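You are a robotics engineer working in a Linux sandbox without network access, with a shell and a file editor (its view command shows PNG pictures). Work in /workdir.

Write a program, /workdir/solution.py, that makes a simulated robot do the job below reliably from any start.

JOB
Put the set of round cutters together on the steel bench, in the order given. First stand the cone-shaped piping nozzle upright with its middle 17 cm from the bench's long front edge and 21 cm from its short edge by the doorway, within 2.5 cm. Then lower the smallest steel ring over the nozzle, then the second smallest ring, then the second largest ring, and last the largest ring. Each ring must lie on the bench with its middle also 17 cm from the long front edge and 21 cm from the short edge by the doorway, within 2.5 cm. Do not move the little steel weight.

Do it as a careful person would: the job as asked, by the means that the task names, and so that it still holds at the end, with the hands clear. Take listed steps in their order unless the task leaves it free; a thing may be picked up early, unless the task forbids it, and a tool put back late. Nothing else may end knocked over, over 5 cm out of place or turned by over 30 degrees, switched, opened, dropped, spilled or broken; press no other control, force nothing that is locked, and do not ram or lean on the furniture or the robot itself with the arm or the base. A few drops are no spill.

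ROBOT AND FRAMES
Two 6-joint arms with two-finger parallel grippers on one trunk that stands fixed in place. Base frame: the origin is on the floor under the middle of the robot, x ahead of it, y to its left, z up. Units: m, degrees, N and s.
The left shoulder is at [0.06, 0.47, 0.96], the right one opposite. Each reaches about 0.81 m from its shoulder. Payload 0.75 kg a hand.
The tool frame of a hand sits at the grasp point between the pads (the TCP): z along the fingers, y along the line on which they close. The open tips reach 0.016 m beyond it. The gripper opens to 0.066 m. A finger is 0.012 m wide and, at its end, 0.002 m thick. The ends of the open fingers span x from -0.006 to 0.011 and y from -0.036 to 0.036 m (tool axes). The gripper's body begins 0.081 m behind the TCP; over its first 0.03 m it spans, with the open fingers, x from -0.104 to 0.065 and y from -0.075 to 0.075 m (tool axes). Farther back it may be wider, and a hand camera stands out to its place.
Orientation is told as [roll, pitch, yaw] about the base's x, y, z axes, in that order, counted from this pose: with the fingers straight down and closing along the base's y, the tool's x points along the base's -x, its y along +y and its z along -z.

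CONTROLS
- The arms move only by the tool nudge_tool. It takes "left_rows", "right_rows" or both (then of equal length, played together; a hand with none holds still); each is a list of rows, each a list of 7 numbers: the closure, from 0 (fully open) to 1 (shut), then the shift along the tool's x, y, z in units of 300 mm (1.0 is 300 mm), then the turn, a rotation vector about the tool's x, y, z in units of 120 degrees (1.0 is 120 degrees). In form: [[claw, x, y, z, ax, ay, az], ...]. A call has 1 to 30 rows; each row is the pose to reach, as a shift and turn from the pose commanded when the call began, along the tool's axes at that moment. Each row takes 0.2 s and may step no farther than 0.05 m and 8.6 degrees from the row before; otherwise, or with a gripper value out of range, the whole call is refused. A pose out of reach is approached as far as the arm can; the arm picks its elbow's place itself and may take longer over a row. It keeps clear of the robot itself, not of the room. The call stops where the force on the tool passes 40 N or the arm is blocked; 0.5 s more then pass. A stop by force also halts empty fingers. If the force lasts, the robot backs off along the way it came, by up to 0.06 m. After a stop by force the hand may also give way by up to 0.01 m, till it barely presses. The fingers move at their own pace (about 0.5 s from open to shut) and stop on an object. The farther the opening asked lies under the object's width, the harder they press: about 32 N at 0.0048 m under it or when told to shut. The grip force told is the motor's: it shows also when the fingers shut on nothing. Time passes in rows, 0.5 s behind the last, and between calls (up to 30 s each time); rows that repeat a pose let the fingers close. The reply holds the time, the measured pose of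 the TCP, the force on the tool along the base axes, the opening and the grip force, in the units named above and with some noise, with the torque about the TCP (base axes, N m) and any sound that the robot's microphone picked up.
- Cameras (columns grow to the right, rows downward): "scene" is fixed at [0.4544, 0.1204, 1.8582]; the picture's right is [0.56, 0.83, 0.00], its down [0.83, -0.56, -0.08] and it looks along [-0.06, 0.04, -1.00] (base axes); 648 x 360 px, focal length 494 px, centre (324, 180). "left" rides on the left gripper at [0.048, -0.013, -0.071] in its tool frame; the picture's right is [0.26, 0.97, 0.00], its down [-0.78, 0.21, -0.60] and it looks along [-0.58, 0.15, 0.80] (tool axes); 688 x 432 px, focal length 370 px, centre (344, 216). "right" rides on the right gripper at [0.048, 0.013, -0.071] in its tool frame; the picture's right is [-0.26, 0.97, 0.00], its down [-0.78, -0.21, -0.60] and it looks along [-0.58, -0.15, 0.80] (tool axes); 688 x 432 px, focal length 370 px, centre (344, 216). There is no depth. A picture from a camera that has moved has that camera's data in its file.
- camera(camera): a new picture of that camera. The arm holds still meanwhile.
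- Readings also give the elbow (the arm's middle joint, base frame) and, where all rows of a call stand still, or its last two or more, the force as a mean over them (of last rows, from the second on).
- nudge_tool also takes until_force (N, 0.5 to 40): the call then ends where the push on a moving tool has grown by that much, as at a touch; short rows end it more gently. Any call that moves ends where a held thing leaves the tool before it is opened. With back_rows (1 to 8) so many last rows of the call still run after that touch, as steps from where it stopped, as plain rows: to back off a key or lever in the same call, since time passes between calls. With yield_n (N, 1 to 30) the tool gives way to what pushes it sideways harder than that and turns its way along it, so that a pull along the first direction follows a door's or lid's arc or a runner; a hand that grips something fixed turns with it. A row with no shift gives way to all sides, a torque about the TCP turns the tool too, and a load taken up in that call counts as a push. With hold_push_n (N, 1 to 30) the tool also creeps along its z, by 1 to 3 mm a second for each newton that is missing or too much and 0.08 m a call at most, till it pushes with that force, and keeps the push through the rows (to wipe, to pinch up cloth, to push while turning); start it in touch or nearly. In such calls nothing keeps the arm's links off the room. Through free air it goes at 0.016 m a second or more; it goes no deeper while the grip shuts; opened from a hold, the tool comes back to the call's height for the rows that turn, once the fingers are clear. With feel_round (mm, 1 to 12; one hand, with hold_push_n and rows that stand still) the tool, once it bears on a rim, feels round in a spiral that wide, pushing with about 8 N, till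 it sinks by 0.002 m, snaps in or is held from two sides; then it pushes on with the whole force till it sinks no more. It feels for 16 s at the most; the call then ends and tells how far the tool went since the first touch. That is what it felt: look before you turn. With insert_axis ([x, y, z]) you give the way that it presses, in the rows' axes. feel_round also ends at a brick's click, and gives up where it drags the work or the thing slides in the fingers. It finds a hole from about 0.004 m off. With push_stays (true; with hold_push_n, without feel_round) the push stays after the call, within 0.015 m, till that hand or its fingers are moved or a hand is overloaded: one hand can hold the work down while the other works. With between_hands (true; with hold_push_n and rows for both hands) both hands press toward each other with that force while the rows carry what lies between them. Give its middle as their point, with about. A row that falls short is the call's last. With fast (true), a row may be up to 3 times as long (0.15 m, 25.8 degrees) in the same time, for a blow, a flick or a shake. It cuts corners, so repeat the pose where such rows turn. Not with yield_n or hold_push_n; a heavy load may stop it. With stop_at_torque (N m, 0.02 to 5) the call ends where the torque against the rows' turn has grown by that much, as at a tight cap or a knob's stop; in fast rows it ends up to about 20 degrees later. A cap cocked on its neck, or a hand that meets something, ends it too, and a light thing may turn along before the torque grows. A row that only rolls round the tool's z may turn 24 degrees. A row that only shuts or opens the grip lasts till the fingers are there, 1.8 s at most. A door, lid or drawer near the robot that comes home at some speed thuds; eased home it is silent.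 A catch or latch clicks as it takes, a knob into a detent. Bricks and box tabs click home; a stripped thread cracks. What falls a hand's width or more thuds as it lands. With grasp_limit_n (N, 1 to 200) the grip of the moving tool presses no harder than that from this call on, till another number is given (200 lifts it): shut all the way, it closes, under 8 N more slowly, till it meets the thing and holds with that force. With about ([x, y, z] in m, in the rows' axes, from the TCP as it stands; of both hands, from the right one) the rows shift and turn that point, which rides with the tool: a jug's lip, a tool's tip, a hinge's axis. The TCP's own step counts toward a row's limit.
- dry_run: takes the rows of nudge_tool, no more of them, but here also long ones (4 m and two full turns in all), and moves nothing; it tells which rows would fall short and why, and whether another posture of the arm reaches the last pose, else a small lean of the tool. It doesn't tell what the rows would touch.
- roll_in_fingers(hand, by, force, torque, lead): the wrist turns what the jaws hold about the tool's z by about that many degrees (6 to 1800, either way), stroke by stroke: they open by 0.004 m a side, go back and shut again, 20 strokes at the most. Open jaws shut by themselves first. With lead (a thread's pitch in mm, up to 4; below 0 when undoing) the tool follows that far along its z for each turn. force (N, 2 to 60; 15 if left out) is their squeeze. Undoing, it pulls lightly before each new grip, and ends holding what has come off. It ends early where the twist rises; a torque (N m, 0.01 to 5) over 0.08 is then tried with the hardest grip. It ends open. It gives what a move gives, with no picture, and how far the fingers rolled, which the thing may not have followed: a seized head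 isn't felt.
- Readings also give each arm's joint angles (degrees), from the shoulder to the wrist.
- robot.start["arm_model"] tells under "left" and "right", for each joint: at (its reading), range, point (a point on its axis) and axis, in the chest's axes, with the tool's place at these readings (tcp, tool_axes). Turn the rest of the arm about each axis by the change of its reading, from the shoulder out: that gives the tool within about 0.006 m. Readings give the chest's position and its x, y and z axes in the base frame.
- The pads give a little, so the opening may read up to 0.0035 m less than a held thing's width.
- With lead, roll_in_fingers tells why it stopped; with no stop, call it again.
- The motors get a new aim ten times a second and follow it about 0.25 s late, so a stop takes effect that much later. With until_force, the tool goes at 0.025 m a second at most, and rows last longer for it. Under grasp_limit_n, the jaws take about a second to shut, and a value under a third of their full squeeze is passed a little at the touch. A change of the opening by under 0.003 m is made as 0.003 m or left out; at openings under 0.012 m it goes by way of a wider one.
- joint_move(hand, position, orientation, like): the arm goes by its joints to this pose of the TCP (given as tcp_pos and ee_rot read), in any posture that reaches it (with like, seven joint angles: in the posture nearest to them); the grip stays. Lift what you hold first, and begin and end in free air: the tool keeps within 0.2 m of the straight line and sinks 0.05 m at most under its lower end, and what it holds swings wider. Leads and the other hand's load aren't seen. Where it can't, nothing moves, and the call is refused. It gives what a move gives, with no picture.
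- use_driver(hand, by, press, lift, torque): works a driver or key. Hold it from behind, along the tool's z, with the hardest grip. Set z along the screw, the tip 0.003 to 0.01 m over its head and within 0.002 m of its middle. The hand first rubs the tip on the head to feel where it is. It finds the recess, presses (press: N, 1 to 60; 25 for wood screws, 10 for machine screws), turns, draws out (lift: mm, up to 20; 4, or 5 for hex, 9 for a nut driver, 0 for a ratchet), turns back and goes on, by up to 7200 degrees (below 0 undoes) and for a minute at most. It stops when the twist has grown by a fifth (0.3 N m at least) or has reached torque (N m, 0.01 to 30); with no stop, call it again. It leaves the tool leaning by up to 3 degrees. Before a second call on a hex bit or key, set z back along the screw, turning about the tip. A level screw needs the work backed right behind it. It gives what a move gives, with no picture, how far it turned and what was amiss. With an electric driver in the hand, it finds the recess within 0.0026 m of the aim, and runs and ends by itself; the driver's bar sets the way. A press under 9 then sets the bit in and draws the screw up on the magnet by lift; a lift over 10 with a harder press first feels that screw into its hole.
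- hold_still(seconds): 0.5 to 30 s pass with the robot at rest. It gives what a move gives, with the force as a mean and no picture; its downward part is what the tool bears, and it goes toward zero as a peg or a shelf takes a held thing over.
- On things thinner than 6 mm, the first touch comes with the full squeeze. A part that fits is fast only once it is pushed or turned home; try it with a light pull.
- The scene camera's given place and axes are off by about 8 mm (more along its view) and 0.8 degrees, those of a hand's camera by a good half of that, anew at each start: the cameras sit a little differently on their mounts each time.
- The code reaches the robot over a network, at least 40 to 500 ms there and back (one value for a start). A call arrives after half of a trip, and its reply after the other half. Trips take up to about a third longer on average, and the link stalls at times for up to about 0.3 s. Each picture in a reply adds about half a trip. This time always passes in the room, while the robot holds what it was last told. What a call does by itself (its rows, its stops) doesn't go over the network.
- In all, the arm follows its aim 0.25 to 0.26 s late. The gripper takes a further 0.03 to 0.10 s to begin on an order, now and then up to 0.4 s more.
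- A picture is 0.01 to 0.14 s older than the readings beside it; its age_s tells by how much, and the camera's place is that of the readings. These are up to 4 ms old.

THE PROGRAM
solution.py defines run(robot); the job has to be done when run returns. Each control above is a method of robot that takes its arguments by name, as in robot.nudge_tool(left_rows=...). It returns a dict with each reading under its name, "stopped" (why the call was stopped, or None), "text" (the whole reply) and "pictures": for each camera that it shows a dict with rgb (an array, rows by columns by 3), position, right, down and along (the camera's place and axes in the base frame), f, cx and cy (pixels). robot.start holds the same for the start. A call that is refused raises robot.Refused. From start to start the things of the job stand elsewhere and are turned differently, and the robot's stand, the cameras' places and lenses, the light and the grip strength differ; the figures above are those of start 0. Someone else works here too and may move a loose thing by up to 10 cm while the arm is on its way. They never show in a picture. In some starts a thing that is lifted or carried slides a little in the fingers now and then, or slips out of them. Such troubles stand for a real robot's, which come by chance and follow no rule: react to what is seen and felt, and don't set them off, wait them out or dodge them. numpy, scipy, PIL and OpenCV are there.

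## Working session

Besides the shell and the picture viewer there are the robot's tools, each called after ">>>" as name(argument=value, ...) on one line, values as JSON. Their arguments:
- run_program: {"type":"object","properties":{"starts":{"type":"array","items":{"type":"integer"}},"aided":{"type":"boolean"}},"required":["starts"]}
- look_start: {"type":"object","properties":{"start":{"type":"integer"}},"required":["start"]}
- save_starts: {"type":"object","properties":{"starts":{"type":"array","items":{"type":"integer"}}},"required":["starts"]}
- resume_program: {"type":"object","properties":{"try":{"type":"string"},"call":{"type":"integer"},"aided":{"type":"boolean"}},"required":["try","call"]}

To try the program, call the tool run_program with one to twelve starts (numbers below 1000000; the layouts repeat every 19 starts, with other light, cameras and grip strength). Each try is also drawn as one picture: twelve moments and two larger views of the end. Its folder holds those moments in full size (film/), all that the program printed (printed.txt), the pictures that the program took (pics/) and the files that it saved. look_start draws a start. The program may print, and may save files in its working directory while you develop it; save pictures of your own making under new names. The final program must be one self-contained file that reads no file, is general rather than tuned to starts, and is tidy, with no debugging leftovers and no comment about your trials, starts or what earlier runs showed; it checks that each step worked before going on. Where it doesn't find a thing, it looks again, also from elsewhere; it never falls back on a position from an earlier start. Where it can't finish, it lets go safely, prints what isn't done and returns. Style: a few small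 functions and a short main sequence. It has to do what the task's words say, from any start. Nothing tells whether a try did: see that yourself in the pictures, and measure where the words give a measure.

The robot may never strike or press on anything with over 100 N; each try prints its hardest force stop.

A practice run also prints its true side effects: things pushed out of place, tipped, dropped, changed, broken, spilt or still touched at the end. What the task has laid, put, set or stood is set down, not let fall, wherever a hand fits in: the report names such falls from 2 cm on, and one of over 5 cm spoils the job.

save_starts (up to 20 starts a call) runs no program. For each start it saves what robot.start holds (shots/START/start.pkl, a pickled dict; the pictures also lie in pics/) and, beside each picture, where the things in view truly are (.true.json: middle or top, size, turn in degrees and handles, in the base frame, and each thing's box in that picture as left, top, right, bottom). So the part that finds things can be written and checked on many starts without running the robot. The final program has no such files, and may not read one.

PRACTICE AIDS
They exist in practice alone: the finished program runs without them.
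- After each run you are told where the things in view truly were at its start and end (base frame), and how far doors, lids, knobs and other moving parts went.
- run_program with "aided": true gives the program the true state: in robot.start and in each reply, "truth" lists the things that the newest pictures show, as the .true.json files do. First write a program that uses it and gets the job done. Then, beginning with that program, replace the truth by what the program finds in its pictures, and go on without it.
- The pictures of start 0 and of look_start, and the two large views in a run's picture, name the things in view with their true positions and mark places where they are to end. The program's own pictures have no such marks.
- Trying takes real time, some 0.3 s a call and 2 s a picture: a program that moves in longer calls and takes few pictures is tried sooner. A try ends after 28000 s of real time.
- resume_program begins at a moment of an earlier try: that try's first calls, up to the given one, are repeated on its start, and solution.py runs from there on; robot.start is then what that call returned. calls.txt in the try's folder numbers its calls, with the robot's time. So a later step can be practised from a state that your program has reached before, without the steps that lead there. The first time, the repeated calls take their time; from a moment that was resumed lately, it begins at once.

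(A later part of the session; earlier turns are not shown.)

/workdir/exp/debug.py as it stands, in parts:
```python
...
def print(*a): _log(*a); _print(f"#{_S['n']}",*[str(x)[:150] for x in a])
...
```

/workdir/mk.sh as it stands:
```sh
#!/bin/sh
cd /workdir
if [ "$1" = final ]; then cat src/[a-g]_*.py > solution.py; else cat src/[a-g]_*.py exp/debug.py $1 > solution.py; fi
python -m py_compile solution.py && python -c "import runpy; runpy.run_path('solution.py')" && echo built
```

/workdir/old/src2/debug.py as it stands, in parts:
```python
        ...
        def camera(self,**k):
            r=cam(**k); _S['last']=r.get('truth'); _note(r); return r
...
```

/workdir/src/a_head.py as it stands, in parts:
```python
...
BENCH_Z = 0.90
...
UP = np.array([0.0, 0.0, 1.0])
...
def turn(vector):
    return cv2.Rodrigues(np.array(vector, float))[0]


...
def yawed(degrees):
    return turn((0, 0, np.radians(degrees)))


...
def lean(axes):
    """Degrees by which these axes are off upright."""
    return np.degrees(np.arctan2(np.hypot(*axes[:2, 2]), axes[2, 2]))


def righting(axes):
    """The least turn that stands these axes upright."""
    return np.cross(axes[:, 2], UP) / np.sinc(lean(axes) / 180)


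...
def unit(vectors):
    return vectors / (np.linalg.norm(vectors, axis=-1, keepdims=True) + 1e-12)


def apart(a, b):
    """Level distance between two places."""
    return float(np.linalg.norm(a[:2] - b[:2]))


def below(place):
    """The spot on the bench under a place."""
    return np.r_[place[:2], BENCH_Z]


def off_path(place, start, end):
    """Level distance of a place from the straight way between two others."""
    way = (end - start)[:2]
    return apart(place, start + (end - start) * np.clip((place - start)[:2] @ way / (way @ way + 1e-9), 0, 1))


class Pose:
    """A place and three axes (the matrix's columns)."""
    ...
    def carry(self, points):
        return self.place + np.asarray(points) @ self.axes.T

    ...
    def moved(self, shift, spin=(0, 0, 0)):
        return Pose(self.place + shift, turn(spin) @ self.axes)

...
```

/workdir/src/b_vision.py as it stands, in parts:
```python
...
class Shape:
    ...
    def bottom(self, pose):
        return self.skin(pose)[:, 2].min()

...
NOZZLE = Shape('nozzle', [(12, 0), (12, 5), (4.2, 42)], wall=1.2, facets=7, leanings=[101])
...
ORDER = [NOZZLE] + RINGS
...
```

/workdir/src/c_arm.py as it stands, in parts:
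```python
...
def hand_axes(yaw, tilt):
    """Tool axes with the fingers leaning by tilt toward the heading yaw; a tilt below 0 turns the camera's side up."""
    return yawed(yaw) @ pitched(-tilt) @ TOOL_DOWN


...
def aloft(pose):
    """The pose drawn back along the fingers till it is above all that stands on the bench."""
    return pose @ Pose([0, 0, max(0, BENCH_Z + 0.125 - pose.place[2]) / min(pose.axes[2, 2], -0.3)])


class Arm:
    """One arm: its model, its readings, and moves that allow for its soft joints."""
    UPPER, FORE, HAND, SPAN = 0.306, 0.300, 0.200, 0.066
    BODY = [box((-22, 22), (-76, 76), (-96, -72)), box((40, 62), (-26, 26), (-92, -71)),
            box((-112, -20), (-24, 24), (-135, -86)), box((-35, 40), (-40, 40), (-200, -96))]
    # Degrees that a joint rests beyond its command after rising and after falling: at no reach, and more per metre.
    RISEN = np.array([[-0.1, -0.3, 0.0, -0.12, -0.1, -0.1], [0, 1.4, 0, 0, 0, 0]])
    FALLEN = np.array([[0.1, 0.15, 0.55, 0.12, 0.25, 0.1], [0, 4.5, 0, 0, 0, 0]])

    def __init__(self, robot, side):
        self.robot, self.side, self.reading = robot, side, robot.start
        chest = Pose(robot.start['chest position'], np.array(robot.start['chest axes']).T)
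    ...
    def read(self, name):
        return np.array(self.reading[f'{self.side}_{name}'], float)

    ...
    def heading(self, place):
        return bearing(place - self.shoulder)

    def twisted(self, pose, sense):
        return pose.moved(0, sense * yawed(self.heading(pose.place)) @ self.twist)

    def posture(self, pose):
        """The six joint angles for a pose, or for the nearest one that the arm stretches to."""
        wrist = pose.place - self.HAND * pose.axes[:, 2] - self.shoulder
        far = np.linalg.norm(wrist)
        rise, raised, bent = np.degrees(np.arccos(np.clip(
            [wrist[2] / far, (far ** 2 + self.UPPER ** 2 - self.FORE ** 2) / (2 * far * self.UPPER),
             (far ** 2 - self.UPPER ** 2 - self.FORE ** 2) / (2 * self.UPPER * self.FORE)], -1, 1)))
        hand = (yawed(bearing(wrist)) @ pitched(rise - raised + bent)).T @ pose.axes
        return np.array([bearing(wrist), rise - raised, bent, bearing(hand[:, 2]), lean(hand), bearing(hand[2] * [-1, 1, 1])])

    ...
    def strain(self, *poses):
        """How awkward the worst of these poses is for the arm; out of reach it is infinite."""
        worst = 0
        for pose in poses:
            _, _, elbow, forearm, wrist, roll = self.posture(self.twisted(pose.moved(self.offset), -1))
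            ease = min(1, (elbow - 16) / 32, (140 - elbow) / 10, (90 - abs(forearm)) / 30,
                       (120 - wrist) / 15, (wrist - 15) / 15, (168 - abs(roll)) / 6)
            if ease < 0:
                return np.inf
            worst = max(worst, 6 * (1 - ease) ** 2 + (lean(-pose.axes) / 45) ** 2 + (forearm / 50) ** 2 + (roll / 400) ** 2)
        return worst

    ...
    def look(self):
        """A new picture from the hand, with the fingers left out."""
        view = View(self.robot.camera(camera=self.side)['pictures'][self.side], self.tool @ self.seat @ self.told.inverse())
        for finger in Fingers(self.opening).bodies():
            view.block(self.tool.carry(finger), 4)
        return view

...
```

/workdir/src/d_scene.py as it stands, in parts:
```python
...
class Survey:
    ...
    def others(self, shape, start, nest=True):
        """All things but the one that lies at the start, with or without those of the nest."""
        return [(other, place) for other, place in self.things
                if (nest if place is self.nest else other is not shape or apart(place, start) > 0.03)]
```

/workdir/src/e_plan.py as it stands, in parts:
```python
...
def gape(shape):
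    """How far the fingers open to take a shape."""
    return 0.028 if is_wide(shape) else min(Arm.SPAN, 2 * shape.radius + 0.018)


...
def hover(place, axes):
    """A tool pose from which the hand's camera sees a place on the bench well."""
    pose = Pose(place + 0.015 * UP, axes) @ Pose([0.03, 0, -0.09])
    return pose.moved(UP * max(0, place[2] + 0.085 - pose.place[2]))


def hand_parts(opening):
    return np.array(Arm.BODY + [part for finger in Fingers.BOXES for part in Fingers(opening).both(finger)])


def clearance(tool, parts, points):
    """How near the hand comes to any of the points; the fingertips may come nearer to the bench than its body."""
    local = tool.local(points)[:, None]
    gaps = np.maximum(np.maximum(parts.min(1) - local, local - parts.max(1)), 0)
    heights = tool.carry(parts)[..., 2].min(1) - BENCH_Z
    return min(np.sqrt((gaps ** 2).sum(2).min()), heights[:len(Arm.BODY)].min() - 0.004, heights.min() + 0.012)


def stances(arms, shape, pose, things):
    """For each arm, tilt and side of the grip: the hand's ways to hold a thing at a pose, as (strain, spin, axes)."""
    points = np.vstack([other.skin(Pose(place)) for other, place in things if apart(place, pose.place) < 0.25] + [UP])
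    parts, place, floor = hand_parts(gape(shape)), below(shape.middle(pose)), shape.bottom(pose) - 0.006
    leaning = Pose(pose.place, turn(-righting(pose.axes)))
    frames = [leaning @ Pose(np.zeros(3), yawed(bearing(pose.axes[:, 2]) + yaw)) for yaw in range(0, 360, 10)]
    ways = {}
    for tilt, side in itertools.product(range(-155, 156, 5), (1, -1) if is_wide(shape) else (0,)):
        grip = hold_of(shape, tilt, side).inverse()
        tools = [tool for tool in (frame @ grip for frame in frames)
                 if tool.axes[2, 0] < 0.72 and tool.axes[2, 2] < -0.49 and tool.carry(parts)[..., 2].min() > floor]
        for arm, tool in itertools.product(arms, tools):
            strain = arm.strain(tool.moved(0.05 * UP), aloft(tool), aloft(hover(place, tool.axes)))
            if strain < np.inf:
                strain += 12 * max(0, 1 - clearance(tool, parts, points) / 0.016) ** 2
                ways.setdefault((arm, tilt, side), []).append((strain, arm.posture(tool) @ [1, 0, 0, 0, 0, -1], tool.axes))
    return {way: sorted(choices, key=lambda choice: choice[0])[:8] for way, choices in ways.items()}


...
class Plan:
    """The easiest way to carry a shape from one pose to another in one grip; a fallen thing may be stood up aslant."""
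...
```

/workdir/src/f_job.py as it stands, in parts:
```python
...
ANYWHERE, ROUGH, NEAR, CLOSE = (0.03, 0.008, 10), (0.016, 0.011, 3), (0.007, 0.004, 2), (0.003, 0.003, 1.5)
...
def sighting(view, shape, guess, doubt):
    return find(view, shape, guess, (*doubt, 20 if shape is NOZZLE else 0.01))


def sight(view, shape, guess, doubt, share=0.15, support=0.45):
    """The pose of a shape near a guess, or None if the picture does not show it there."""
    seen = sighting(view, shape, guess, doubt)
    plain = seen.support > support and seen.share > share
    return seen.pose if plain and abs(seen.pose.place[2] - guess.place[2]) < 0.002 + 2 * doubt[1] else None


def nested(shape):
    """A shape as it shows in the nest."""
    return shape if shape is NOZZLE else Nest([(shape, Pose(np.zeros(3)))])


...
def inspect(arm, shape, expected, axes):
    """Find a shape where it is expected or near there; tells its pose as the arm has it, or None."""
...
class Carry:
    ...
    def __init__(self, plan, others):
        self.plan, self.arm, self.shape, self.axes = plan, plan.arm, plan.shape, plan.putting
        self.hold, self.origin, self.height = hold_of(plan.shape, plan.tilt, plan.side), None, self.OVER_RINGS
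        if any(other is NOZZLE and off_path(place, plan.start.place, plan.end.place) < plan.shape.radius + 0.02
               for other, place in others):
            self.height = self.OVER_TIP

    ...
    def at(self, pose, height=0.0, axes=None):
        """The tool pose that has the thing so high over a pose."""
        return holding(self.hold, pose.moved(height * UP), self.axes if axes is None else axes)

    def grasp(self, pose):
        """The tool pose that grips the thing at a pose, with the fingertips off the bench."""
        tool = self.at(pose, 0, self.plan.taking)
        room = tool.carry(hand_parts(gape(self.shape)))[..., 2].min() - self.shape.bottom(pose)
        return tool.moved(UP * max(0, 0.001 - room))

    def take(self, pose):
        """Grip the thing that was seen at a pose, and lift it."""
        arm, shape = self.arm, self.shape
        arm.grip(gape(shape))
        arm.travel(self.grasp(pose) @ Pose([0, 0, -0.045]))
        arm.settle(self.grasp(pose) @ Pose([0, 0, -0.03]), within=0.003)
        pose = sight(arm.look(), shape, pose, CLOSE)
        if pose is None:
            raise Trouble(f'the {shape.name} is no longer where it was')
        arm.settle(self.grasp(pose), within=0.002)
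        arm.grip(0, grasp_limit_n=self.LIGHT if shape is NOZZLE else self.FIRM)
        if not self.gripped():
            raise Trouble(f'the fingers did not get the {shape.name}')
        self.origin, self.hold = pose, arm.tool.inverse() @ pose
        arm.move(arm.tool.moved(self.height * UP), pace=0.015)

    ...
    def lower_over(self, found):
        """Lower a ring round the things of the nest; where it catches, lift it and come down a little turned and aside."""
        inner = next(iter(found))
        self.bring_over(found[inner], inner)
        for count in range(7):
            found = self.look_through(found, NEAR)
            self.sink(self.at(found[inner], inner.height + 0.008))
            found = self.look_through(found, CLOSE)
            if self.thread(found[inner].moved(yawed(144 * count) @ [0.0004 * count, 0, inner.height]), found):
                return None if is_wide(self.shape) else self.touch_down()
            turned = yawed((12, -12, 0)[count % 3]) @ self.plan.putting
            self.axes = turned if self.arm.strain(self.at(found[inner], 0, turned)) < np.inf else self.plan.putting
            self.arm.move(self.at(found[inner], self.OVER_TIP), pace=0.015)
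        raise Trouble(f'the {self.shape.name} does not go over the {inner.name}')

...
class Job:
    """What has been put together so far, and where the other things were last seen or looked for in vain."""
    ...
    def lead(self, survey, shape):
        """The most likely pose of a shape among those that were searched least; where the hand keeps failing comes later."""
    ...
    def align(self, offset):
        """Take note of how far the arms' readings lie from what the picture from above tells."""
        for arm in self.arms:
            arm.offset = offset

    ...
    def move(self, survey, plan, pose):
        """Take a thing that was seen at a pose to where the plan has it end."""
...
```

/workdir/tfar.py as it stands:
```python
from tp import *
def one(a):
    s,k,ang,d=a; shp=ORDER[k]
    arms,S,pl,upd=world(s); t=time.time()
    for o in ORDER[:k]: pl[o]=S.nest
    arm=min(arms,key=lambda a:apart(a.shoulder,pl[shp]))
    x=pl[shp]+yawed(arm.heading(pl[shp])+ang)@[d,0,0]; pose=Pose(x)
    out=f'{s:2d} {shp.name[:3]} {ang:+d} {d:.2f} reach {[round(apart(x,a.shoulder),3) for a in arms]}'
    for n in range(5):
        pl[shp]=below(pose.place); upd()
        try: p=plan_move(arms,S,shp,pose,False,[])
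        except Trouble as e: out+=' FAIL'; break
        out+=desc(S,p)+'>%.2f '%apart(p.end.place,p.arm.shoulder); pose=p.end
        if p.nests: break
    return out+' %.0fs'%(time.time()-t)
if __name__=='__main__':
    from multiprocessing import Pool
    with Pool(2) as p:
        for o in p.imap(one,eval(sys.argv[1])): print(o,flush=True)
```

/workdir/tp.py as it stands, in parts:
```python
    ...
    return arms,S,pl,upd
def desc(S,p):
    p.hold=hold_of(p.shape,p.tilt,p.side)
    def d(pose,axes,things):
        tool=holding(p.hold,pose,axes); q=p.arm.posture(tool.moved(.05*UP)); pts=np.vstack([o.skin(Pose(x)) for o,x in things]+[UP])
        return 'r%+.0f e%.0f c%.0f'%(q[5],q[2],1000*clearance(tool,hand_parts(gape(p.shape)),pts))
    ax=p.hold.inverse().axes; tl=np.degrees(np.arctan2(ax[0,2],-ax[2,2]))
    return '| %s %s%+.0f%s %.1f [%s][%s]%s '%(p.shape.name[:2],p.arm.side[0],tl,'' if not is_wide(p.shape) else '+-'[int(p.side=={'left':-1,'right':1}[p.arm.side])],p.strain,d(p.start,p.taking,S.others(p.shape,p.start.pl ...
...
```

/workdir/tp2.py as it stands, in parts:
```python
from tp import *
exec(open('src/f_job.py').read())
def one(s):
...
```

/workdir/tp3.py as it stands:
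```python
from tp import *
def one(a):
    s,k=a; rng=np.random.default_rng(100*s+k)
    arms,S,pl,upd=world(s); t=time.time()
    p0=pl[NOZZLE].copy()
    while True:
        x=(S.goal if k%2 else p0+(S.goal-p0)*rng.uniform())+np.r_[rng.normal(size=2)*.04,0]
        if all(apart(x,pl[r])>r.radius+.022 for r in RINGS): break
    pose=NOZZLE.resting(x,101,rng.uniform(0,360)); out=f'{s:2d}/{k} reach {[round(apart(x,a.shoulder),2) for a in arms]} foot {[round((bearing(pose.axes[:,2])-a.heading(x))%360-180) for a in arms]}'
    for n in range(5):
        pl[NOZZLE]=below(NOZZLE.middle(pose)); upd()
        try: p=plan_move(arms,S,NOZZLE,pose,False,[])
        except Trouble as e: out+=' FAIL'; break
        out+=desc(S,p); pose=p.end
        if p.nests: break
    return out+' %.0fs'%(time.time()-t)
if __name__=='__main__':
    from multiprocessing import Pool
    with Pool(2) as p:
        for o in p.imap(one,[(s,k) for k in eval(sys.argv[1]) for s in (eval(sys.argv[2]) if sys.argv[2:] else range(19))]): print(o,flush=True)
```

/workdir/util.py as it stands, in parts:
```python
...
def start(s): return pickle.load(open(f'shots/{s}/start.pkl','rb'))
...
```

```bash
cd /workdir && export OMP_NUM_THREADS=1 OPENBLAS_NUM_THREADS=1 && python tp.py > /tmp/tp_old.txt && python tp3.py "[0,1]" > /tmp/tp3_old.txt && python - <<'E'
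def sub(f,a,b):
    s=open(f).read(); assert s.count(a)==1,(f,a,s.count(a)); open(f,'w').write(s.replace(a,b))
c,e,f='src/c_arm.py','src/e_plan.py','src/f_job.py'
sub(c,'''    """The pose drawn back along the fingers till it is above all that stands on the bench."""
    return pose @ Pose([0, 0, max(0, BENCH_Z + 0.125 - pose.place[2]) / min(pose.axes[2, 2], -0.3)])
''','''    """The pose raised above all that stands on the bench, and drawn back where the fingers lean."""
    back = unit(pose.axes[:, 2] * [-1, -1, 0]) * np.interp(lean(-pose.axes), (0, 32), (0, 0.6))
    return pose.moved((UP + back) * max(0, BENCH_Z + 0.125 - pose.place[2]))
''')
sub(c,'''    def posture(self, pose):
        """The six joint angles for a pose, or for the nearest one that the arm stretches to."""
        wrist = pose.place - self.HAND * pose.axes[:, 2] - self.shoulder
''','''    def to_wrist(self, pose):
        return pose.place - self.HAND * pose.axes[:, 2] - self.shoulder

    def posture(self, pose):
        """The six joint angles for a pose, or for the nearest one that the arm stretches to."""
        wrist = self.to_wrist(pose)
''')
sub(c,'''            _, _, elbow, forearm, wrist, roll = self.posture(self.twisted(pose.moved(self.offset), -1))
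            ease = min(1, (elbow - 16) / 32, (140 - elbow) / 10, (90 - abs(forearm)) / 30,
                       (120 - wrist) / 15, (wrist - 15) / 15, (168 - abs(roll)) / 6)
            if ease < 0:
                return np.inf
            worst = max(worst, 6 * (1 - ease) ** 2 + (lean(-pose.axes) / 45) ** 2 + (forearm / 50) ** 2 + (roll / 400) ** 2)
''','''            told = self.twisted(pose.moved(self.offset), -1)
            _, _, elbow, forearm, wrist, roll = self.posture(told)
            stretch = max(0, np.linalg.norm(self.to_wrist(told)) - self.EASY_REACH)
            ease = min(1, max(0, elbow - 16) / 32, (140 - elbow) / 10, (90 - abs(forearm)) / 30,
                       (120 - wrist) / 15, (wrist - 15) / 15, (168 - abs(roll)) / 6)
            if ease < 0 or stretch > 0.02:
                return np.inf
            turning = (lean(-pose.axes) / 45) ** 2 + (forearm / 50) ** 2 + (roll / 400) ** 2
            worst = max(worst, 6 * (1 - ease) ** 2 + 250 * np.sqrt(stretch) + turning)
''')
sub(c,'''    UPPER, FORE, HAND, SPAN = 0.306, 0.300, 0.200, 0.066
''','''    UPPER, FORE, HAND, SPAN, EASY_REACH = 0.306, 0.300, 0.200, 0.066, 0.6
''')
sub(e,'''    """A tool pose from which the hand's camera sees a place on the bench well."""
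    pose =''','''    """A tool pose, near these axes but not flat, from which the hand's camera sees a place on the bench well."""
    axes = turn(righting(-axes) * (1 - 48 / max(48, lean(-axes)))) @ axes
    pose =''')
sub(e,'''def clearance(tool, parts, points):
    """How near the hand comes to any of the points; the fingertips may come nearer to the bench than its body."""
    local = tool.local(points)[:, None]
    gaps = np.maximum(np.maximum(parts.min(1) - local, local - parts.max(1)), 0)
    heights = tool.carry(parts)[..., 2].min(1) - BENCH_Z
    return min(np.sqrt((gaps ** 2).sum(2).min()), heights[:len(Arm.BODY)].min() - 0.004, heights.min() + 0.012)
''','''def heights(tool, parts, floor):
    """How high the hand's body and its fingers are over a floor."""
    lowest = tool.carry(parts)[..., 2].min(1) - floor
    return lowest[:len(Arm.BODY)].min(), lowest[len(Arm.BODY):].min()


def too_low(tool, parts, floor):
    """How far the hand has to be raised to keep off a floor."""
    body, fingers = heights(tool, parts, floor)
    return max(0, 0.008 - body, 0.001 - fingers)


def crowding(tool, parts, points):
    """How awkwardly near the hand comes to the bench or to any of the points."""
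    local, (body, fingers) = tool.local(points)[:, None], heights(tool, parts, BENCH_Z)
    gap = np.linalg.norm(np.maximum(np.maximum(parts.min(1) - local, local - parts.max(1)), 0), axis=2).min()
    return 12 * max(0, 1 - min(gap, body - 0.004, fingers + 0.012) / 0.016) ** 2 + 20 * (gap < 0.002)
''')
sub(e,"shape.bottom(pose) - 0.006","shape.bottom(pose)")
sub(e,"tool.axes[2, 2] < -0.49 and tool.carry(parts)[..., 2].min() > floor]","tool.axes[2, 2] < -0.41 and too_low(tool, parts, floor) < 0.007]")
sub(e,"strain += 12 * max(0, 1 - clearance(tool, parts, points) / 0.016) ** 2","strain += crowding(tool, parts, points)")
sub(f,'''        """The tool pose that grips the thing at a pose, with the fingertips off the bench."""
        tool = self.at(pose, 0, self.plan.taking)
        room = tool.carry(hand_parts(gape(self.shape)))[..., 2].min() - self.shape.bottom(pose)
        return tool.moved(UP * max(0, 0.001 - room))
''','''        """The tool pose that grips the thing at a pose, with the hand off the bench."""
        tool = self.at(pose, 0, self.plan.taking)
        return tool.moved(UP * too_low(tool, hand_parts(gape(self.shape)), self.shape.bottom(pose)))
''')
sub(f,"pose = sight(arm.look(), shape, pose, CLOSE)","pose = sight_again(arm.look(), shape, pose)")
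sub(f,'''def nested(shape):''','''def sight_again(view, shape, guess):
    """Find a shape once more from close by; reflections on the nozzle may have made it seem smaller and farther off."""
    if shape is NOZZLE:
        nearer = guess.moved(0.01 * unit(view.camera.place - guess.place))
        guess = max(guess, nearer, key=lambda pose: sighting(view, shape, pose, CLOSE).score)
    return sight(view, shape, guess, CLOSE)


def nested(shape):''')
sub(f,'''        if any(other is NOZZLE and off_path(place, plan.start.place, plan.end.place) < plan.shape.radius + 0.02
               for other, place in others):
''','''        swath = plan.shape.radius + (0.13 if lean(-plan.taking) > 57 else 0.02)
        if any(other is NOZZLE and off_path(place, plan.start.place, plan.end.place) < swath for other, place in others):
''')
sub(f,"self.at(found[inner], 0, turned)) < np.inf","self.at(found[inner], 0, turned)) < 10")
sub('tp.py',"def desc(S,p):",'''def clearance(tool, parts, points):
    local, (body, fingers) = tool.local(points)[:, None], heights(tool, parts, BENCH_Z)
    gap = np.linalg.norm(np.maximum(np.maximum(parts.min(1) - local, local - parts.max(1)), 0), axis=2).min()
    return min(gap, max(body,.008) - 0.004, fingers + 0.012)
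def desc(S,p):''')
E
python tp.py > /tmp/tp_new.txt; diff <(sed 's/ [0-9]*s$//' /tmp/tp_old.txt) <(sed 's/ [0-9]*s$//' /tmp/tp_new.txt)
```

```text
1c1
<  0 | no l+10 0.1 [r+11 e58 c24][r+5 e58 c15] | 44 l-30 2.3 [r-155 e40 c13][r-126 e78 c18] | 54 l-10 0.9 [r-130 e55 c15][r-142 e58 c24] | 64 l-25+ 1.6 [r+147 e39 c14][r+152 e74 c31] | 74 l-20+ 0.8 [r-162 e64 c32][r-152 e75 c32]
---
>  0 | no l+10 0.1 [r+11 e58 c24][r+5 e58 c15] | 44 l-30 2.3 [r+164 e41 c22][r+88 e56 c15] | 54 l-10 0.9 [r-130 e55 c15][r-142 e58 c24] | 64 l-25+ 1.6 [r+147 e39 c14][r+152 e74 c31] | 74 l-20+ 0.8 [r-162 e64 c32][r-152 e75 c32]
6,7c6,7
<  5 | no l+50 4.7 [r+0 e32 c23][r-39 e64 c23] STAGE0 | no r+40 2.4 [r-6 e40 c14][r-23 e47 c15] | 44 r+50 8.5 [r+15 e24 c10][r-39 e60 c23] STAGE0 | 44 r-40 4.2 [r+154 e51 c14][r+141 e45 c10] | 54 r-30 6.4 [r+119 e49 c8][r+162 e31 c16] | 64 r-40- 3.8 [r+141 e76 c20][r+153 e46 c22] | 74 r-35+ 2.0 [r+146 e95 c30][r+149 e46 c30]
<  6 | no l+45 4.7 [r+0 e38 c23][r+53 e39 c11] | 44 r-30 2.4 [r-152 e60 c17][r-146 e38 c13] | 54 r-30 8.0 [r-115 e51 c5][r-159 e42 c14] | 64 r-30+ 1.8 [r+113 e84 c20][r+162 e47 c30] | 74 r-30+ 1.5 [r+158 e89 c30][r+163 e47 c30]
---
>  5 | no l+50 4.4 [r+0 e32 c23][r-39 e64 c23] STAGE0 | no r+40 2.4 [r-6 e40 c14][r-23 e47 c15] | 44 r+55 7.4 [r-5 e36 c9][r-53 e61 c14] STAGE0 | 44 r-40 4.2 [r+151 e45 c14][r+141 e45 c10] | 54 r-30 6.4 [r+119 e49 c8][r+162 e31 c16] | 64 r-40- 3.8 [r+141 e76 c20][r+153 e46 c22] | 74 r-35+ 2.1 [r+146 e95 c30][r+149 e46 c30]
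>  6 | no l+50 4.6 [r+23 e44 c23][r+61 e46 c11] | 44 r-30 2.5 [r-152 e60 c17][r-146 e38 c13] | 54 r-30 8.0 [r-115 e51 c5][r-159 e42 c14] | 64 r-30+ 1.8 [r+113 e84 c20][r+162 e47 c30] | 74 r-30+ 1.5 [r+158 e89 c30][r+163 e47 c30]
10,11c10,11
<  9 | no r+15 0.3 [r+4 e45 c23][r+7 e89 c24] | 44 r-25 1.0 [r-159 e53 c22][r-154 e99 c20] | 54 r-10 0.1 [r+18 e62 c24][r+5 e63 c24] | 64 r-10+ 0.1 [r+6 e85 c33][r+1 e62 c33] | 74 r-10+ 0.1 [r+22 e90 c33][r+1 e62 c33]
< 10 | no l+20 0.7 [r+43 e57 c23][r+51 e46 c16] | 44 l-40 3.1 [r-154 e44 c14][r-108 e67 c14] | 54 l-30 4.7 [r-101 e36 c13][r-131 e63 c22] | 64 l-35- 3.9 [r+161 e40 c14][r+155 e77 c30] | 74 l-30+ 1.4 [r-157 e56 c30][r-148 e72 c30]
---
>  9 | no r+15 0.3 [r+4 e45 c23][r+7 e89 c24] | 44 r-25 1.0 [r-159 e53 c22][r-154 e99 c20] | 54 r-10 0.1 [r+28 e63 c24][r+14 e63 c24] | 64 r-10+ 0.1 [r+6 e85 c33][r+1 e62 c33] | 74 r-10+ 0.1 [r+22 e90 c33][r+1 e62 c33]
> 10 | no l+20 0.7 [r+43 e57 c23][r+51 e46 c16] | 44 l-40 3.1 [r-154 e44 c14][r-108 e67 c14] | 54 l-30 4.8 [r-101 e36 c13][r-131 e63 c22] | 64 l-35- 3.9 [r+161 e40 c14][r+155 e77 c30] | 74 l-30+ 1.3 [r-157 e56 c30][r-148 e72 c30]
15,16c15,16
< 14 | no l+55 10.5 [r+23 e32 c14][r+74 e41 c7] | 44 r+50 5.7 [r+52 e32 c16][r+67 e86 c15] STAGE0 | 44 r-30 5.5 [r-161 e71 c22][r-136 e32 c10] | 54 r-35 2.7 [r+162 e68 c13][r+131 e40 c22] | 64 r-30+ 1.8 [r+115 e82 c16][r+163 e46 c30] | 74 r-30+ 1.5 [r+162 e93 c30][r+163 e47 c30]
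< 15 | no l+0 0.0 [r+9 e94 c25][r-17 e64 c24] | 44 l-15 0.6 [r+129 e57 c23][r+93 e69 c16] | 54 l-10 0.4 [r-121 e59 c20][r-81 e65 c24] | 64 l-35+ 2.3 [r-112 e55 c16][r-159 e103 c30] | 74 l-25+ 1.0 [r-155 e58 c31][r-150 e94 c31]
---
> 14 | no l+55 9.9 [r-0 e35 c14][r+74 e41 c7] | 44 r+50 5.6 [r+52 e32 c16][r+67 e86 c15] STAGE0 | 44 r-30 5.5 [r-161 e71 c22][r-136 e32 c10] | 54 l-40 2.7 [r-163 e66 c14][r-158 e46 c14] | 64 r-30+ 1.8 [r+115 e82 c16][r+163 e46 c30] | 74 r-30+ 1.5 [r+162 e93 c30][r+163 e47 c30]
> 15 | no l+0 0.0 [r+9 e94 c25][r-17 e64 c24] | 44 l-15 0.5 [r+129 e57 c23][r+93 e69 c16] | 54 l-10 0.4 [r-121 e59 c20][r-91 e67 c24] | 64 l-35+ 2.3 [r-112 e55 c16][r-159 e103 c30] | 74 l-25+ 1.0 [r-155 e58 c31][r-150 e94 c31]
```

```bash
cd /workdir && export OMP_NUM_THREADS=1 OPENBLAS_NUM_THREADS=1 && time python tfar.py "[(s,k,0,d) for s,k in((5,0),(5,1),(14,0)) for d in (.02,.03,.04,.05,.06,.07)]+[(s,k,0,d) for s,k in((14,1),(6,0),(4,0)) for d in (.06,.08,.1)]+[(10,k,0,.1) for k in(1,3)]"
```

```text
 5 noz +0 0.02 reach [0.741, 0.859]| no l+55 6.9 [r+0 e28 c14][r-67 e64 c14] STAGE0 >0.64 | no r+40 2.4 [r-6 e40 c14][r-23 e47 c15] >0.66  13s
 5 noz +0 0.03 reach [0.751, 0.862]| no l+55 9.4 [r+0 e19 c14][r-67 e64 c14] STAGE0 >0.64 | no r+40 2.4 [r-6 e40 c14][r-23 e47 c15] >0.66  12s
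 5 noz +0 0.04 reach [0.761, 0.866]| no l+60 19.1 [r+0 e23 c6][r-86 e52 c6] STAGE0 >0.64 | no r+40 2.4 [r-6 e40 c14][r-23 e47 c15] >0.66  14s
 5 noz +0 0.05 reach [0.771, 0.869]| no l+60 37.2 [r+0 e9 c6][r-86 e52 c6] STAGE0 >0.64 | no r+40 2.4 [r-6 e40 c14][r-23 e47 c15] >0.66  13s
 5 noz +0 0.06 reach [0.781, 0.873]| no l+60 50.8 [r+0 e0 c6][r-86 e52 c6] STAGE0 >0.64 | no r+40 2.4 [r-6 e40 c14][r-23 e47 c15] >0.66  15s
 5 noz +0 0.07 reach [0.791, 0.876]| no l+65 73.3 [r+0 e0 c4][r-92 e42 c4] STAGE0 >0.64 | no r+40 2.4 [r-6 e40 c14][r-23 e47 c15] >0.66  15s
 5 44  +0 0.02 reach [0.762, 0.75]| 44 l+60 19.4 [r+3 e22 c6][r+87 e50 c6] STAGE0 >0.64 | 44 r+40 2.3 [r-6 e39 c14][r-18 e78 c23] STAGE0 >0.57 | 44 r-35 4.1 [r+147 e73 c22][r+146 e37 c10] >0.66  24s
 5 44  +0 0.03 reach [0.764, 0.76]| 44 l+60 20.2 [r+4 e20 c6][r+87 e50 c6] STAGE0 >0.64 | 44 r+40 2.3 [r-6 e39 c14][r-18 e78 c23] STAGE0 >0.57 | 44 r-35 4.1 [r+147 e73 c22][r+146 e37 c10] >0.66  25s
 5 44  +0 0.04 reach [0.767, 0.77]| 44 l+60 21.2 [r+6 e17 c6][r+87 e50 c6] STAGE0 >0.64 | 44 r+40 2.3 [r-6 e39 c14][r-18 e78 c23] STAGE0 >0.57 | 44 r-35 4.1 [r+147 e73 c22][r+146 e37 c10] >0.66  25s
 5 44  +0 0.05 reach [0.769, 0.78]| 44 l+60 33.4 [r+7 e13 c6][r+87 e50 c6] STAGE0 >0.64 | 44 r+40 2.3 [r-6 e39 c14][r-18 e78 c23] STAGE0 >0.57 | 44 r-35 4.1 [r+147 e73 c22][r+146 e37 c10] >0.66  23s
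 5 44  +0 0.06 reach [0.772, 0.79]| 44 l+60 39.3 [r+8 e6 c6][r+87 e50 c6] STAGE0 >0.64 | 44 r+40 2.3 [r-6 e39 c14][r-18 e78 c23] STAGE0 >0.57 | 44 r-35 4.1 [r+147 e73 c22][r+146 e37 c10] >0.66  22s
 5 44  +0 0.07 reach [0.775, 0.8]| 44 l+60 43.9 [r+9 e0 c6][r+87 e50 c6] STAGE0 >0.64 | 44 r+40 2.3 [r-6 e39 c14][r-18 e78 c23] STAGE0 >0.57 | 44 r-35 4.1 [r+147 e73 c22][r+146 e37 c10] >0.66  23s
14 noz +0 0.02 reach [0.752, 0.86]| no l+55 14.0 [r-0 e18 c14][r+74 e41 c7] >0.67  11s
14 noz +0 0.03 reach [0.762, 0.863]| no l+60 19.5 [r-0 e22 c6][r+82 e45 c6] >0.67  12s
14 noz +0 0.04 reach [0.772, 0.866]| no l+60 38.7 [r-0 e7 c6][r+82 e45 c6] >0.67  12s
14 noz +0 0.05 reach [0.782, 0.87]| no l+60 51.7 [r-0 e0 c6][r+82 e45 c6] >0.67  12s
14 noz +0 0.06 reach [0.792, 0.873]| no l+65 74.8 [r-0 e0 c4][r+89 e49 c4] >0.67  11s
14 noz +0 0.07 reach [0.802, 0.877] FAIL 2s
14 44  +0 0.06 reach [0.864, 0.754]| 44 r+60 29.8 [r+41 e15 c6][r+91 e52 c6] STAGE0 >0.63 | 44 r-30 5.6 [r-150 e45 c19][r-136 e32 c10] >0.64  14s
14 44  +0 0.08 reach [0.87, 0.774]| 44 r+65 44.9 [r+28 e17 c4][r+61 e37 c3] STAGE0 >0.74 | 44 l-40 6.4 [r+162 e69 c14][r+128 e29 c10] >0.67  13s
14 44  +0 0.10 reach [0.878, 0.794]| 44 r+65 76.7 [r-0 e0 c4][r-106 e54 c4] STAGE0 >0.55 | 44 r-30 5.7 [r-116 e62 c16][r-136 e32 c10] >0.64  16s
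 6 noz +0 0.06 reach [0.756, 0.737]| no r+50 8.4 [r-3 e20 c14][r+28 e63 c13] STAGE0 >0.65 | no r+35 2.3 [r+15 e42 c18][r+48 e38 c16] >0.64  13s
 6 noz +0 0.08 reach [0.776, 0.741]| no r+55 6.9 [r+15 e27 c14][r+60 e64 c14] STAGE0 >0.65 | no r+35 2.4 [r+15 e42 c23][r+48 e38 c16] >0.64  13s
 6 noz +0 0.10 reach [0.796, 0.746]| no r+55 8.6 [r-11 e23 c14][r-102 e66 c14] STAGE0 >0.53 | no r+30 2.1 [r-11 e78 c15][r+33 e36 c14] >0.64  12s
 4 noz +0 0.06 reach [0.745, 0.726]| no r+55 5.7 [r-3 e38 c14][r-97 e56 c14] >0.57  2s
 4 noz +0 0.08 reach [0.765, 0.73]| no r+55 6.0 [r-7 e36 c14][r-97 e56 c14] >0.57  2s
 4 noz +0 0.10 reach [0.785, 0.734]| no r+55 6.9 [r+14 e32 c14][r-97 e56 c14] W57 >0.57  2s
10 44  +0 0.10 reach [0.768, 0.809]| 44 l+60 30.7 [r-10 e14 c6][r-111 e66 c6] STAGE0 >0.51 | 44 l-25 1.1 [r-145 e79 c21][r-124 e53 c17] >0.57  14s
10 64  +0 0.10 reach [0.677, 0.76]| 64 l-35+ 2.7 [r-165 e35 c18][r-160 e77 c30] >0.57  4s
real	3m20.437s
user	6m7.762s
sys	0m0.286s
```

```bash
cd /workdir && export OMP_NUM_THREADS=1 OPENBLAS_NUM_THREADS=1 && python - <<'E'
def sub(f,a,b):
    s=open(f).read(); assert s.count(a)==1,(f,a,s.count(a)); open(f,'w').write(s.replace(a,b))
c,e,f='src/c_arm.py','src/e_plan.py','src/f_job.py'
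sub(c,"stretch = max(0, np.linalg.norm(self.to_wrist(told)) - self.EASY_REACH)","stretch = np.linalg.norm(self.to_wrist(told)) - self.UPPER - self.FORE")
sub(c,"stretch > 0.02:","stretch > 0.014:")
sub(c,"250 * np.sqrt(stretch) + turning","np.interp(stretch, (-0.006, -0.005, 0.014), (0, 10, 70)) + turning")
sub(c,"UPPER, FORE, HAND, SPAN, EASY_REACH = 0.306, 0.300, 0.200, 0.066, 0.6","UPPER, FORE, HAND, SPAN = 0.306, 0.300, 0.200, 0.066")
sub(c,'''"""How awkward the worst of these poses is for the arm; out of reach it is infinite."""''','''"""How awkward the worst of these poses is for the arm; well out of reach it is infinite."""''')
sub(e,'''"""How awkwardly near the hand comes to the bench or to any of the points."""''','''"""How awkwardly near the hand comes to the bench or, on its way in and out, to any of the points."""''')
sub(e,"np.maximum(parts.min(1) - local, local","np.maximum(parts.min(1) - 0.045 * UP - local, local")
sub('tp.py',"np.maximum(parts.min(1) - local, local","np.maximum(parts.min(1) - 0.045 * UP - local, local")
E
python tp.py > /tmp/tp_new.txt; diff <(sed 's/ [0-9]*s$//' /tmp/tp_old.txt) <(sed 's/ [0-9]*s$//' /tmp/tp_new.txt)
python tfar.py "[(s,k,0,d) for s,k in((5,0),(14,0)) for d in (.04,.05,.06)]+[(5,1,a,.07) for a in (-20,-40,-60)]+[(14,1,a,d) for a in (-20,0,20) for d in (.08,.1)]"
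cat > exp/far.py <<'E'

# practice only: first put a thing far away
_F=dict(done=False)
_step=Job.step
def step(self):
    key=int(abs(self.robot.start['left_tcp_pos'][0])*1e4)
    if _F['done']: return _step(self)
    survey=self.survey(); lay=np.round(survey.goal[:2],2)
    k,r,ang=FAR(survey)
    if len(self.placed)<k: return _step(self)
    shape=ORDER[k]; start=self.lead(survey,shape); arm=min(self.arms,key=lambda a:apart(a.shoulder,start.place))
    end=Pose(below(arm.shoulder+yawed(arm.heading(start.place)+ang)@[r,0,0])); things=survey.others(shape,start.place)
    pose=inspect(arm,shape,start,hand_axes(arm.heading(start.place),48)); self.align(pose.place-start.place)
    plan=Plan(shape,start,stances([arm],shape,start,things),end,stances([arm],shape,end,things),False)
    print('SETUP',shape.name,end.place*1000,plan.strain,plan.tilt)
    pose=inspect(arm,shape,start,plan.taking); self.move(survey,plan,pose); _F['done']=True; self.last.pop(shape); print('SETUP done')
Job.step=step
E
```

```text
1c1
<  0 | no l+10 0.1 [r+11 e58 c24][r+5 e58 c15] | 44 l-30 2.3 [r-155 e40 c13][r-126 e78 c18] | 54 l-10 0.9 [r-130 e55 c15][r-142 e58 c24] | 64 l-25+ 1.6 [r+147 e39 c14][r+152 e74 c31] | 74 l-20+ 0.8 [r-162 e64 c32][r-152 e75 c32]
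---
>  0 | no l+10 0.1 [r+11 e58 c24][r+5 e58 c15] | 44 l-30 2.3 [r+164 e41 c22][r+88 e56 c15] | 54 l-10 0.9 [r-130 e55 c15][r-142 e58 c24] | 64 l-25+ 1.6 [r+147 e39 c14][r+152 e74 c31] | 74 l-20+ 0.8 [r-162 e64 c32][r-152 e75 c32]
6,7c6,7
<  5 | no l+50 4.7 [r+0 e32 c23][r-39 e64 c23] STAGE0 | no r+40 2.4 [r-6 e40 c14][r-23 e47 c15] | 44 r+50 8.5 [r+15 e24 c10][r-39 e60 c23] STAGE0 | 44 r-40 4.2 [r+154 e51 c14][r+141 e45 c10] | 54 r-30 6.4 [r+119 e49 c8][r+162 e31 c16] | 64 r-40- 3.8 [r+141 e76 c20][r+153 e46 c22] | 74 r-35+ 2.0 [r+146 e95 c30][r+149 e46 c30]
<  6 | no l+45 4.7 [r+0 e38 c23][r+53 e39 c11] | 44 r-30 2.4 [r-152 e60 c17][r-146 e38 c13] | 54 r-30 8.0 [r-115 e51 c5][r-159 e42 c14] | 64 r-30+ 1.8 [r+113 e84 c20][r+162 e47 c30] | 74 r-30+ 1.5 [r+158 e89 c30][r+163 e47 c30]
---
>  5 | no l+50 4.4 [r+0 e32 c23][r-39 e64 c23] STAGE0 | no r+40 2.4 [r-6 e40 c14][r-23 e47 c15] | 44 r+55 7.4 [r-5 e36 c9][r-53 e61 c14] STAGE0 | 44 r-40 4.2 [r+151 e45 c14][r+141 e45 c10] | 54 r-30 6.4 [r+119 e49 c8][r+162 e31 c16] | 64 r-40- 3.8 [r+141 e76 c20][r+153 e46 c22] | 74 r-35+ 2.1 [r+146 e95 c30][r+149 e46 c30]
>  6 | no l+50 4.6 [r+23 e44 c23][r+61 e46 c11] | 44 r-30 2.5 [r-152 e60 c17][r-146 e38 c13] | 54 r-30 8.0 [r-115 e51 c5][r-159 e42 c14] | 64 r-30+ 1.8 [r+113 e84 c20][r+162 e47 c30] | 74 r-30+ 1.5 [r+158 e89 c30][r+163 e47 c30]
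10,11c10,11
<  9 | no r+15 0.3 [r+4 e45 c23][r+7 e89 c24] | 44 r-25 1.0 [r-159 e53 c22][r-154 e99 c20] | 54 r-10 0.1 [r+18 e62 c24][r+5 e63 c24] | 64 r-10+ 0.1 [r+6 e85 c33][r+1 e62 c33] | 74 r-10+ 0.1 [r+22 e90 c33][r+1 e62 c33]
< 10 | no l+20 0.7 [r+43 e57 c23][r+51 e46 c16] | 44 l-40 3.1 [r-154 e44 c14][r-108 e67 c14] | 54 l-30 4.7 [r-101 e36 c13][r-131 e63 c22] | 64 l-35- 3.9 [r+161 e40 c14][r+155 e77 c30] | 74 l-30+ 1.4 [r-157 e56 c30][r-148 e72 c30]
---
>  9 | no r+15 0.3 [r+4 e45 c23][r+7 e89 c24] | 44 r-25 1.0 [r-159 e53 c22][r-154 e99 c20] | 54 r-10 0.1 [r+28 e63 c24][r+14 e63 c24] | 64 r-10+ 0.1 [r+6 e85 c33][r+1 e62 c33] | 74 r-10+ 0.1 [r+22 e90 c33][r+1 e62 c33]
> 10 | no l+20 0.7 [r+43 e57 c23][r+51 e46 c16] | 44 l-40 3.1 [r-154 e44 c14][r-108 e67 c14] | 54 l-30 4.8 [r-101 e36 c13][r-131 e63 c22] | 64 l-35- 3.9 [r+161 e40 c14][r+155 e77 c30] | 74 l-30+ 1.3 [r-157 e56 c30][r-148 e72 c30]
15,16c15,16
< 14 | no l+55 10.5 [r+23 e32 c14][r+74 e41 c7] | 44 r+50 5.7 [r+52 e32 c16][r+67 e86 c15] STAGE0 | 44 r-30 5.5 [r-161 e71 c22][r-136 e32 c10] | 54 r-35 2.7 [r+162 e68 c13][r+131 e40 c22] | 64 r-30+ 1.8 [r+115 e82 c16][r+163 e46 c30] | 74 r-30+ 1.5 [r+162 e93 c30][r+163 e47 c30]
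< 15 | no l+0 0.0 [r+9 e94 c25][r-17 e64 c24] | 44 l-15 0.6 [r+129 e57 c23][r+93 e69 c16] | 54 l-10 0.4 [r-121 e59 c20][r-81 e65 c24] | 64 l-35+ 2.3 [r-112 e55 c16][r-159 e103 c30] | 74 l-25+ 1.0 [r-155 e58 c31][r-150 e94 c31]
---
> 14 | no l+55 9.9 [r-0 e35 c14][r+74 e41 c7] | 44 r+50 5.6 [r+52 e32 c16][r+67 e86 c15] STAGE0 | 44 r-30 5.5 [r-161 e71 c22][r-136 e32 c10] | 54 l-40 2.7 [r-163 e66 c14][r-158 e46 c14] | 64 r-30+ 1.8 [r+115 e82 c16][r+163 e46 c30] | 74 r-30+ 1.5 [r+162 e93 c30][r+163 e47 c30]
> 15 | no l+0 0.0 [r+9 e94 c25][r-17 e64 c24] | 44 l-15 0.5 [r+129 e57 c23][r+93 e69 c16] | 54 l-10 0.4 [r-121 e59 c20][r-91 e67 c24] | 64 l-35+ 2.3 [r-112 e55 c16][r-159 e103 c30] | 74 l-25+ 1.0 [r-155 e58 c31][r-150 e94 c31]
 5 noz +0 0.04 reach [0.761, 0.866]| no l+60 19.1 [r+0 e23 c6][r-86 e52 c6] STAGE0 >0.64 | no r+40 2.4 [r-6 e40 c14][r-23 e47 c15] >0.66  14s
 5 noz +0 0.05 reach [0.771, 0.869]| no l+60 40.9 [r+0 e9 c6][r-86 e52 c6] STAGE0 >0.64 | no r+40 2.4 [r-6 e40 c14][r-23 e47 c15] >0.66  13s
 5 noz +0 0.06 reach [0.781, 0.873]| no l+65 60.0 [r+0 e13 c4][r-92 e42 c4] STAGE0 >0.64 | no r+40 2.4 [r-6 e40 c14][r-23 e47 c15] >0.66  13s
14 noz +0 0.04 reach [0.772, 0.866]| no l+60 43.3 [r-0 e7 c6][r+82 e45 c6] >0.67  13s
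14 noz +0 0.05 reach [0.782, 0.87]| no l+65 62.9 [r-0 e11 c4][r+89 e49 c4] >0.67  15s
14 noz +0 0.06 reach [0.792, 0.873]| no l+65 94.0 [r-0 e0 c4][r+89 e49 c4] >0.67  10s
 5 44  -20 0.07 reach [0.797, 0.796]| 44 l+65 109.1 [r+9 e0 c4][r+91 e39 c4] STAGE0 >0.64 | 44 r+40 2.3 [r-6 e39 c14][r-18 e78 c23] STAGE0 >0.57 | 44 r-35 4.1 [r+147 e73 c22][r+146 e37 c10] >0.66  24s
 5 44  -40 0.07 reach [0.814, 0.785]| 44 r+60 88.6 [r-10 e0 c3][r-91 e46 c6] STAGE0 >0.63 | 44 r-35 4.0 [r+154 e55 c22][r+146 e37 c10] >0.66  13s
 5 44  -60 0.07 reach [0.824, 0.767]| 44 r+60 34.8 [r-15 e14 c4][r-71 e60 c6] STAGE0 >0.67 | 44 r-40 4.2 [r+160 e43 c14][r+141 e45 c10] >0.66  11s
14 44  -20 0.08 reach [0.894, 0.77]| 44 r+65 63.2 [r+25 e23 c0][r+101 e46 c4] STAGE0 >0.58 | 44 l-40 6.5 [r+141 e90 c14][r+128 e29 c10] >0.67  12s
14 44  -20 0.10 reach [0.907, 0.789]| 44 r+65 105.1 [r-6 e0 c0][r+101 e46 c4] STAGE0 >0.58 | 44 l-40 6.5 [r+141 e90 c14][r+128 e29 c10] >0.67  16s
14 44  +0 0.08 reach [0.87, 0.774]| 44 r+65 65.1 [r-28 e17 c0][r-112 e56 c3] STAGE0 >0.51 | 44 r-30 6.0 [r-88 e59 c14][r-136 e32 c10] >0.64  14s
14 44  +0 0.10 reach [0.878, 0.794]| 44 r+65 112.1 [r+22 e0 c3][r+95 e44 c4] STAGE0 >0.63 | 44 r-30 5.6 [r-154 e46 c15][r-136 e32 c10] >0.64  15s
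14 44  +20 0.08 reach [0.843, 0.77]| 44 r+60 38.1 [r+4 e11 c6][r-101 e61 c6] STAGE0 >0.57 | 44 r-30 5.8 [r-125 e60 c14][r-136 e32 c10] >0.64  16s
14 44  +20 0.10 reach [0.844, 0.789]| 44 r+65 84.9 [r+5 e0 c4][r+95 e44 c4] STAGE0 >0.63 | 44 r-30 5.6 [r-154 e46 c15][r-136 e32 c10] >0.64  13s
```

```bash
cd /workdir && export OMP_NUM_THREADS=1 OPENBLAS_NUM_THREADS=1 && python - <<'E'
from util import *
cfg={33:(0,.785,0),52:(1,.782,3),24:(0,.788,0),43:(1,.785,-3),14:(0,.775,1),5:(1,.775,0)}
d={round(start(s)['left_tcp_pos'][0]+start(s)['right_tcp_pos'][1],2):v for s,v in cfg.items()}; print(d,len(d))
d={tuple(np.round(start(s)['left_tcp_pos']+start(s)['right_tcp_pos'] if isinstance(start(s)['left_tcp_pos'],list) else np.r_[start(s)['left_tcp_pos'],start(s)['right_tcp_pos']],4).tolist()):v for s,v in cfg.items()}; print(d)
s=open('exp/far.py').read()
s=s.replace("    key=int(abs(self.robot.start['left_tcp_pos'][0])*1e4)\n    if _F['done']: return _step(self)\n    survey=self.survey(); lay=np.round(survey.goal[:2],2)\n    k,r,ang=FAR(survey)\n    if len(self.placed)<k: return _step(self)\n",
"    key=np.r_[self.robot.start['left_tcp_pos'],self.robot.start['right_tcp_pos']]; k,r,ang=FAR[min(FAR,key=lambda x:np.abs(key-x).sum())]\n    if _F['done'] and len(self.placed)>k: self.in_place=ORDER; return\n    if _F['done'] or len(self.placed)<k: return _step(self)\n    survey=self.survey()\n")
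open('exp/far.py','w').write(s+'FAR=%r\n'%d)
E
cat exp/far.py; ./mk.sh exp/far.py
```

```text
{0.11: (0, 0.785, 0), 0.16: (1, 0.782, 3), 0.09: (0, 0.788, 0), 0.17: (1, 0.785, -3), 0.22: (0, 0.775, 1), 0.24: (1, 0.775, 0)} 6
{(0.2717, 0.1013, 1.0929, 0.3157, -0.1614, 1.0932): (0, 0.785, 0), (0.3472, 0.6954, 1.0766, 0.2983, -0.1915, 1.0941): (1, 0.782, 3), (0.2731, 0.0987, 1.0922, 0.3025, -0.1848, 1.0942): (0, 0.788, 0), (0.3556, 0.6845, 1.0818, 0.3036, -0.183, 1.1387): (1, 0.785, -3), (0.347, 0.6954, 1.077, 0.2628, -0.1234, 1.0932): (0, 0.775, 1), (0.3559, 0.6841, 1.0817, 0.2644, -0.1192, 1.0938): (1, 0.775, 0)}

# practice only: first put a thing far away
_F=dict(done=False)
_step=Job.step
def step(self):
    key=np.r_[self.robot.start['left_tcp_pos'],self.robot.start['right_tcp_pos']]; k,r,ang=FAR[min(FAR,key=lambda x:np.abs(key-x).sum())]
    if _F['done'] and len(self.placed)>k: self.in_place=ORDER; return
    if _F['done'] or len(self.placed)<k: return _step(self)
    survey=self.survey()
    shape=ORDER[k]; start=self.lead(survey,shape); arm=min(self.arms,key=lambda a:apart(a.shoulder,start.place))
    end=Pose(below(arm.shoulder+yawed(arm.heading(start.place)+ang)@[r,0,0])); things=survey.others(shape,start.place)
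    pose=inspect(arm,shape,start,hand_axes(arm.heading(start.place),48)); self.align(pose.place-start.place)
    plan=Plan(shape,start,stances([arm],shape,start,things),end,stances([arm],shape,end,things),False)
    print('SETUP',shape.name,end.place*1000,plan.strain,plan.tilt)
    pose=inspect(arm,shape,start,plan.taking); self.move(survey,plan,pose); _F['done']=True; self.last.pop(shape); print('SETUP done')
Job.step=step
FAR={(0.2717, 0.1013, 1.0929, 0.3157, -0.1614, 1.0932): (0, 0.785, 0), (0.3472, 0.6954, 1.0766, 0.2983, -0.1915, 1.0941): (1, 0.782, 3), (0.2731, 0.0987, 1.0922, 0.3025, -0.1848, 1.0942): (0, 0.788, 0), (0.3556, 0.6845, 1.0818, 0.3036, -0.183, 1.1387): (1, 0.785, -3), (0.347, 0.6954, 1.077, 0.2628, -0.1234, 1.0932): (0, 0.775, 1), (0.3559, 0.6841, 1.0817, 0.2644, -0.1192, 1.0938): (1, 0.775, 0)}
built
```

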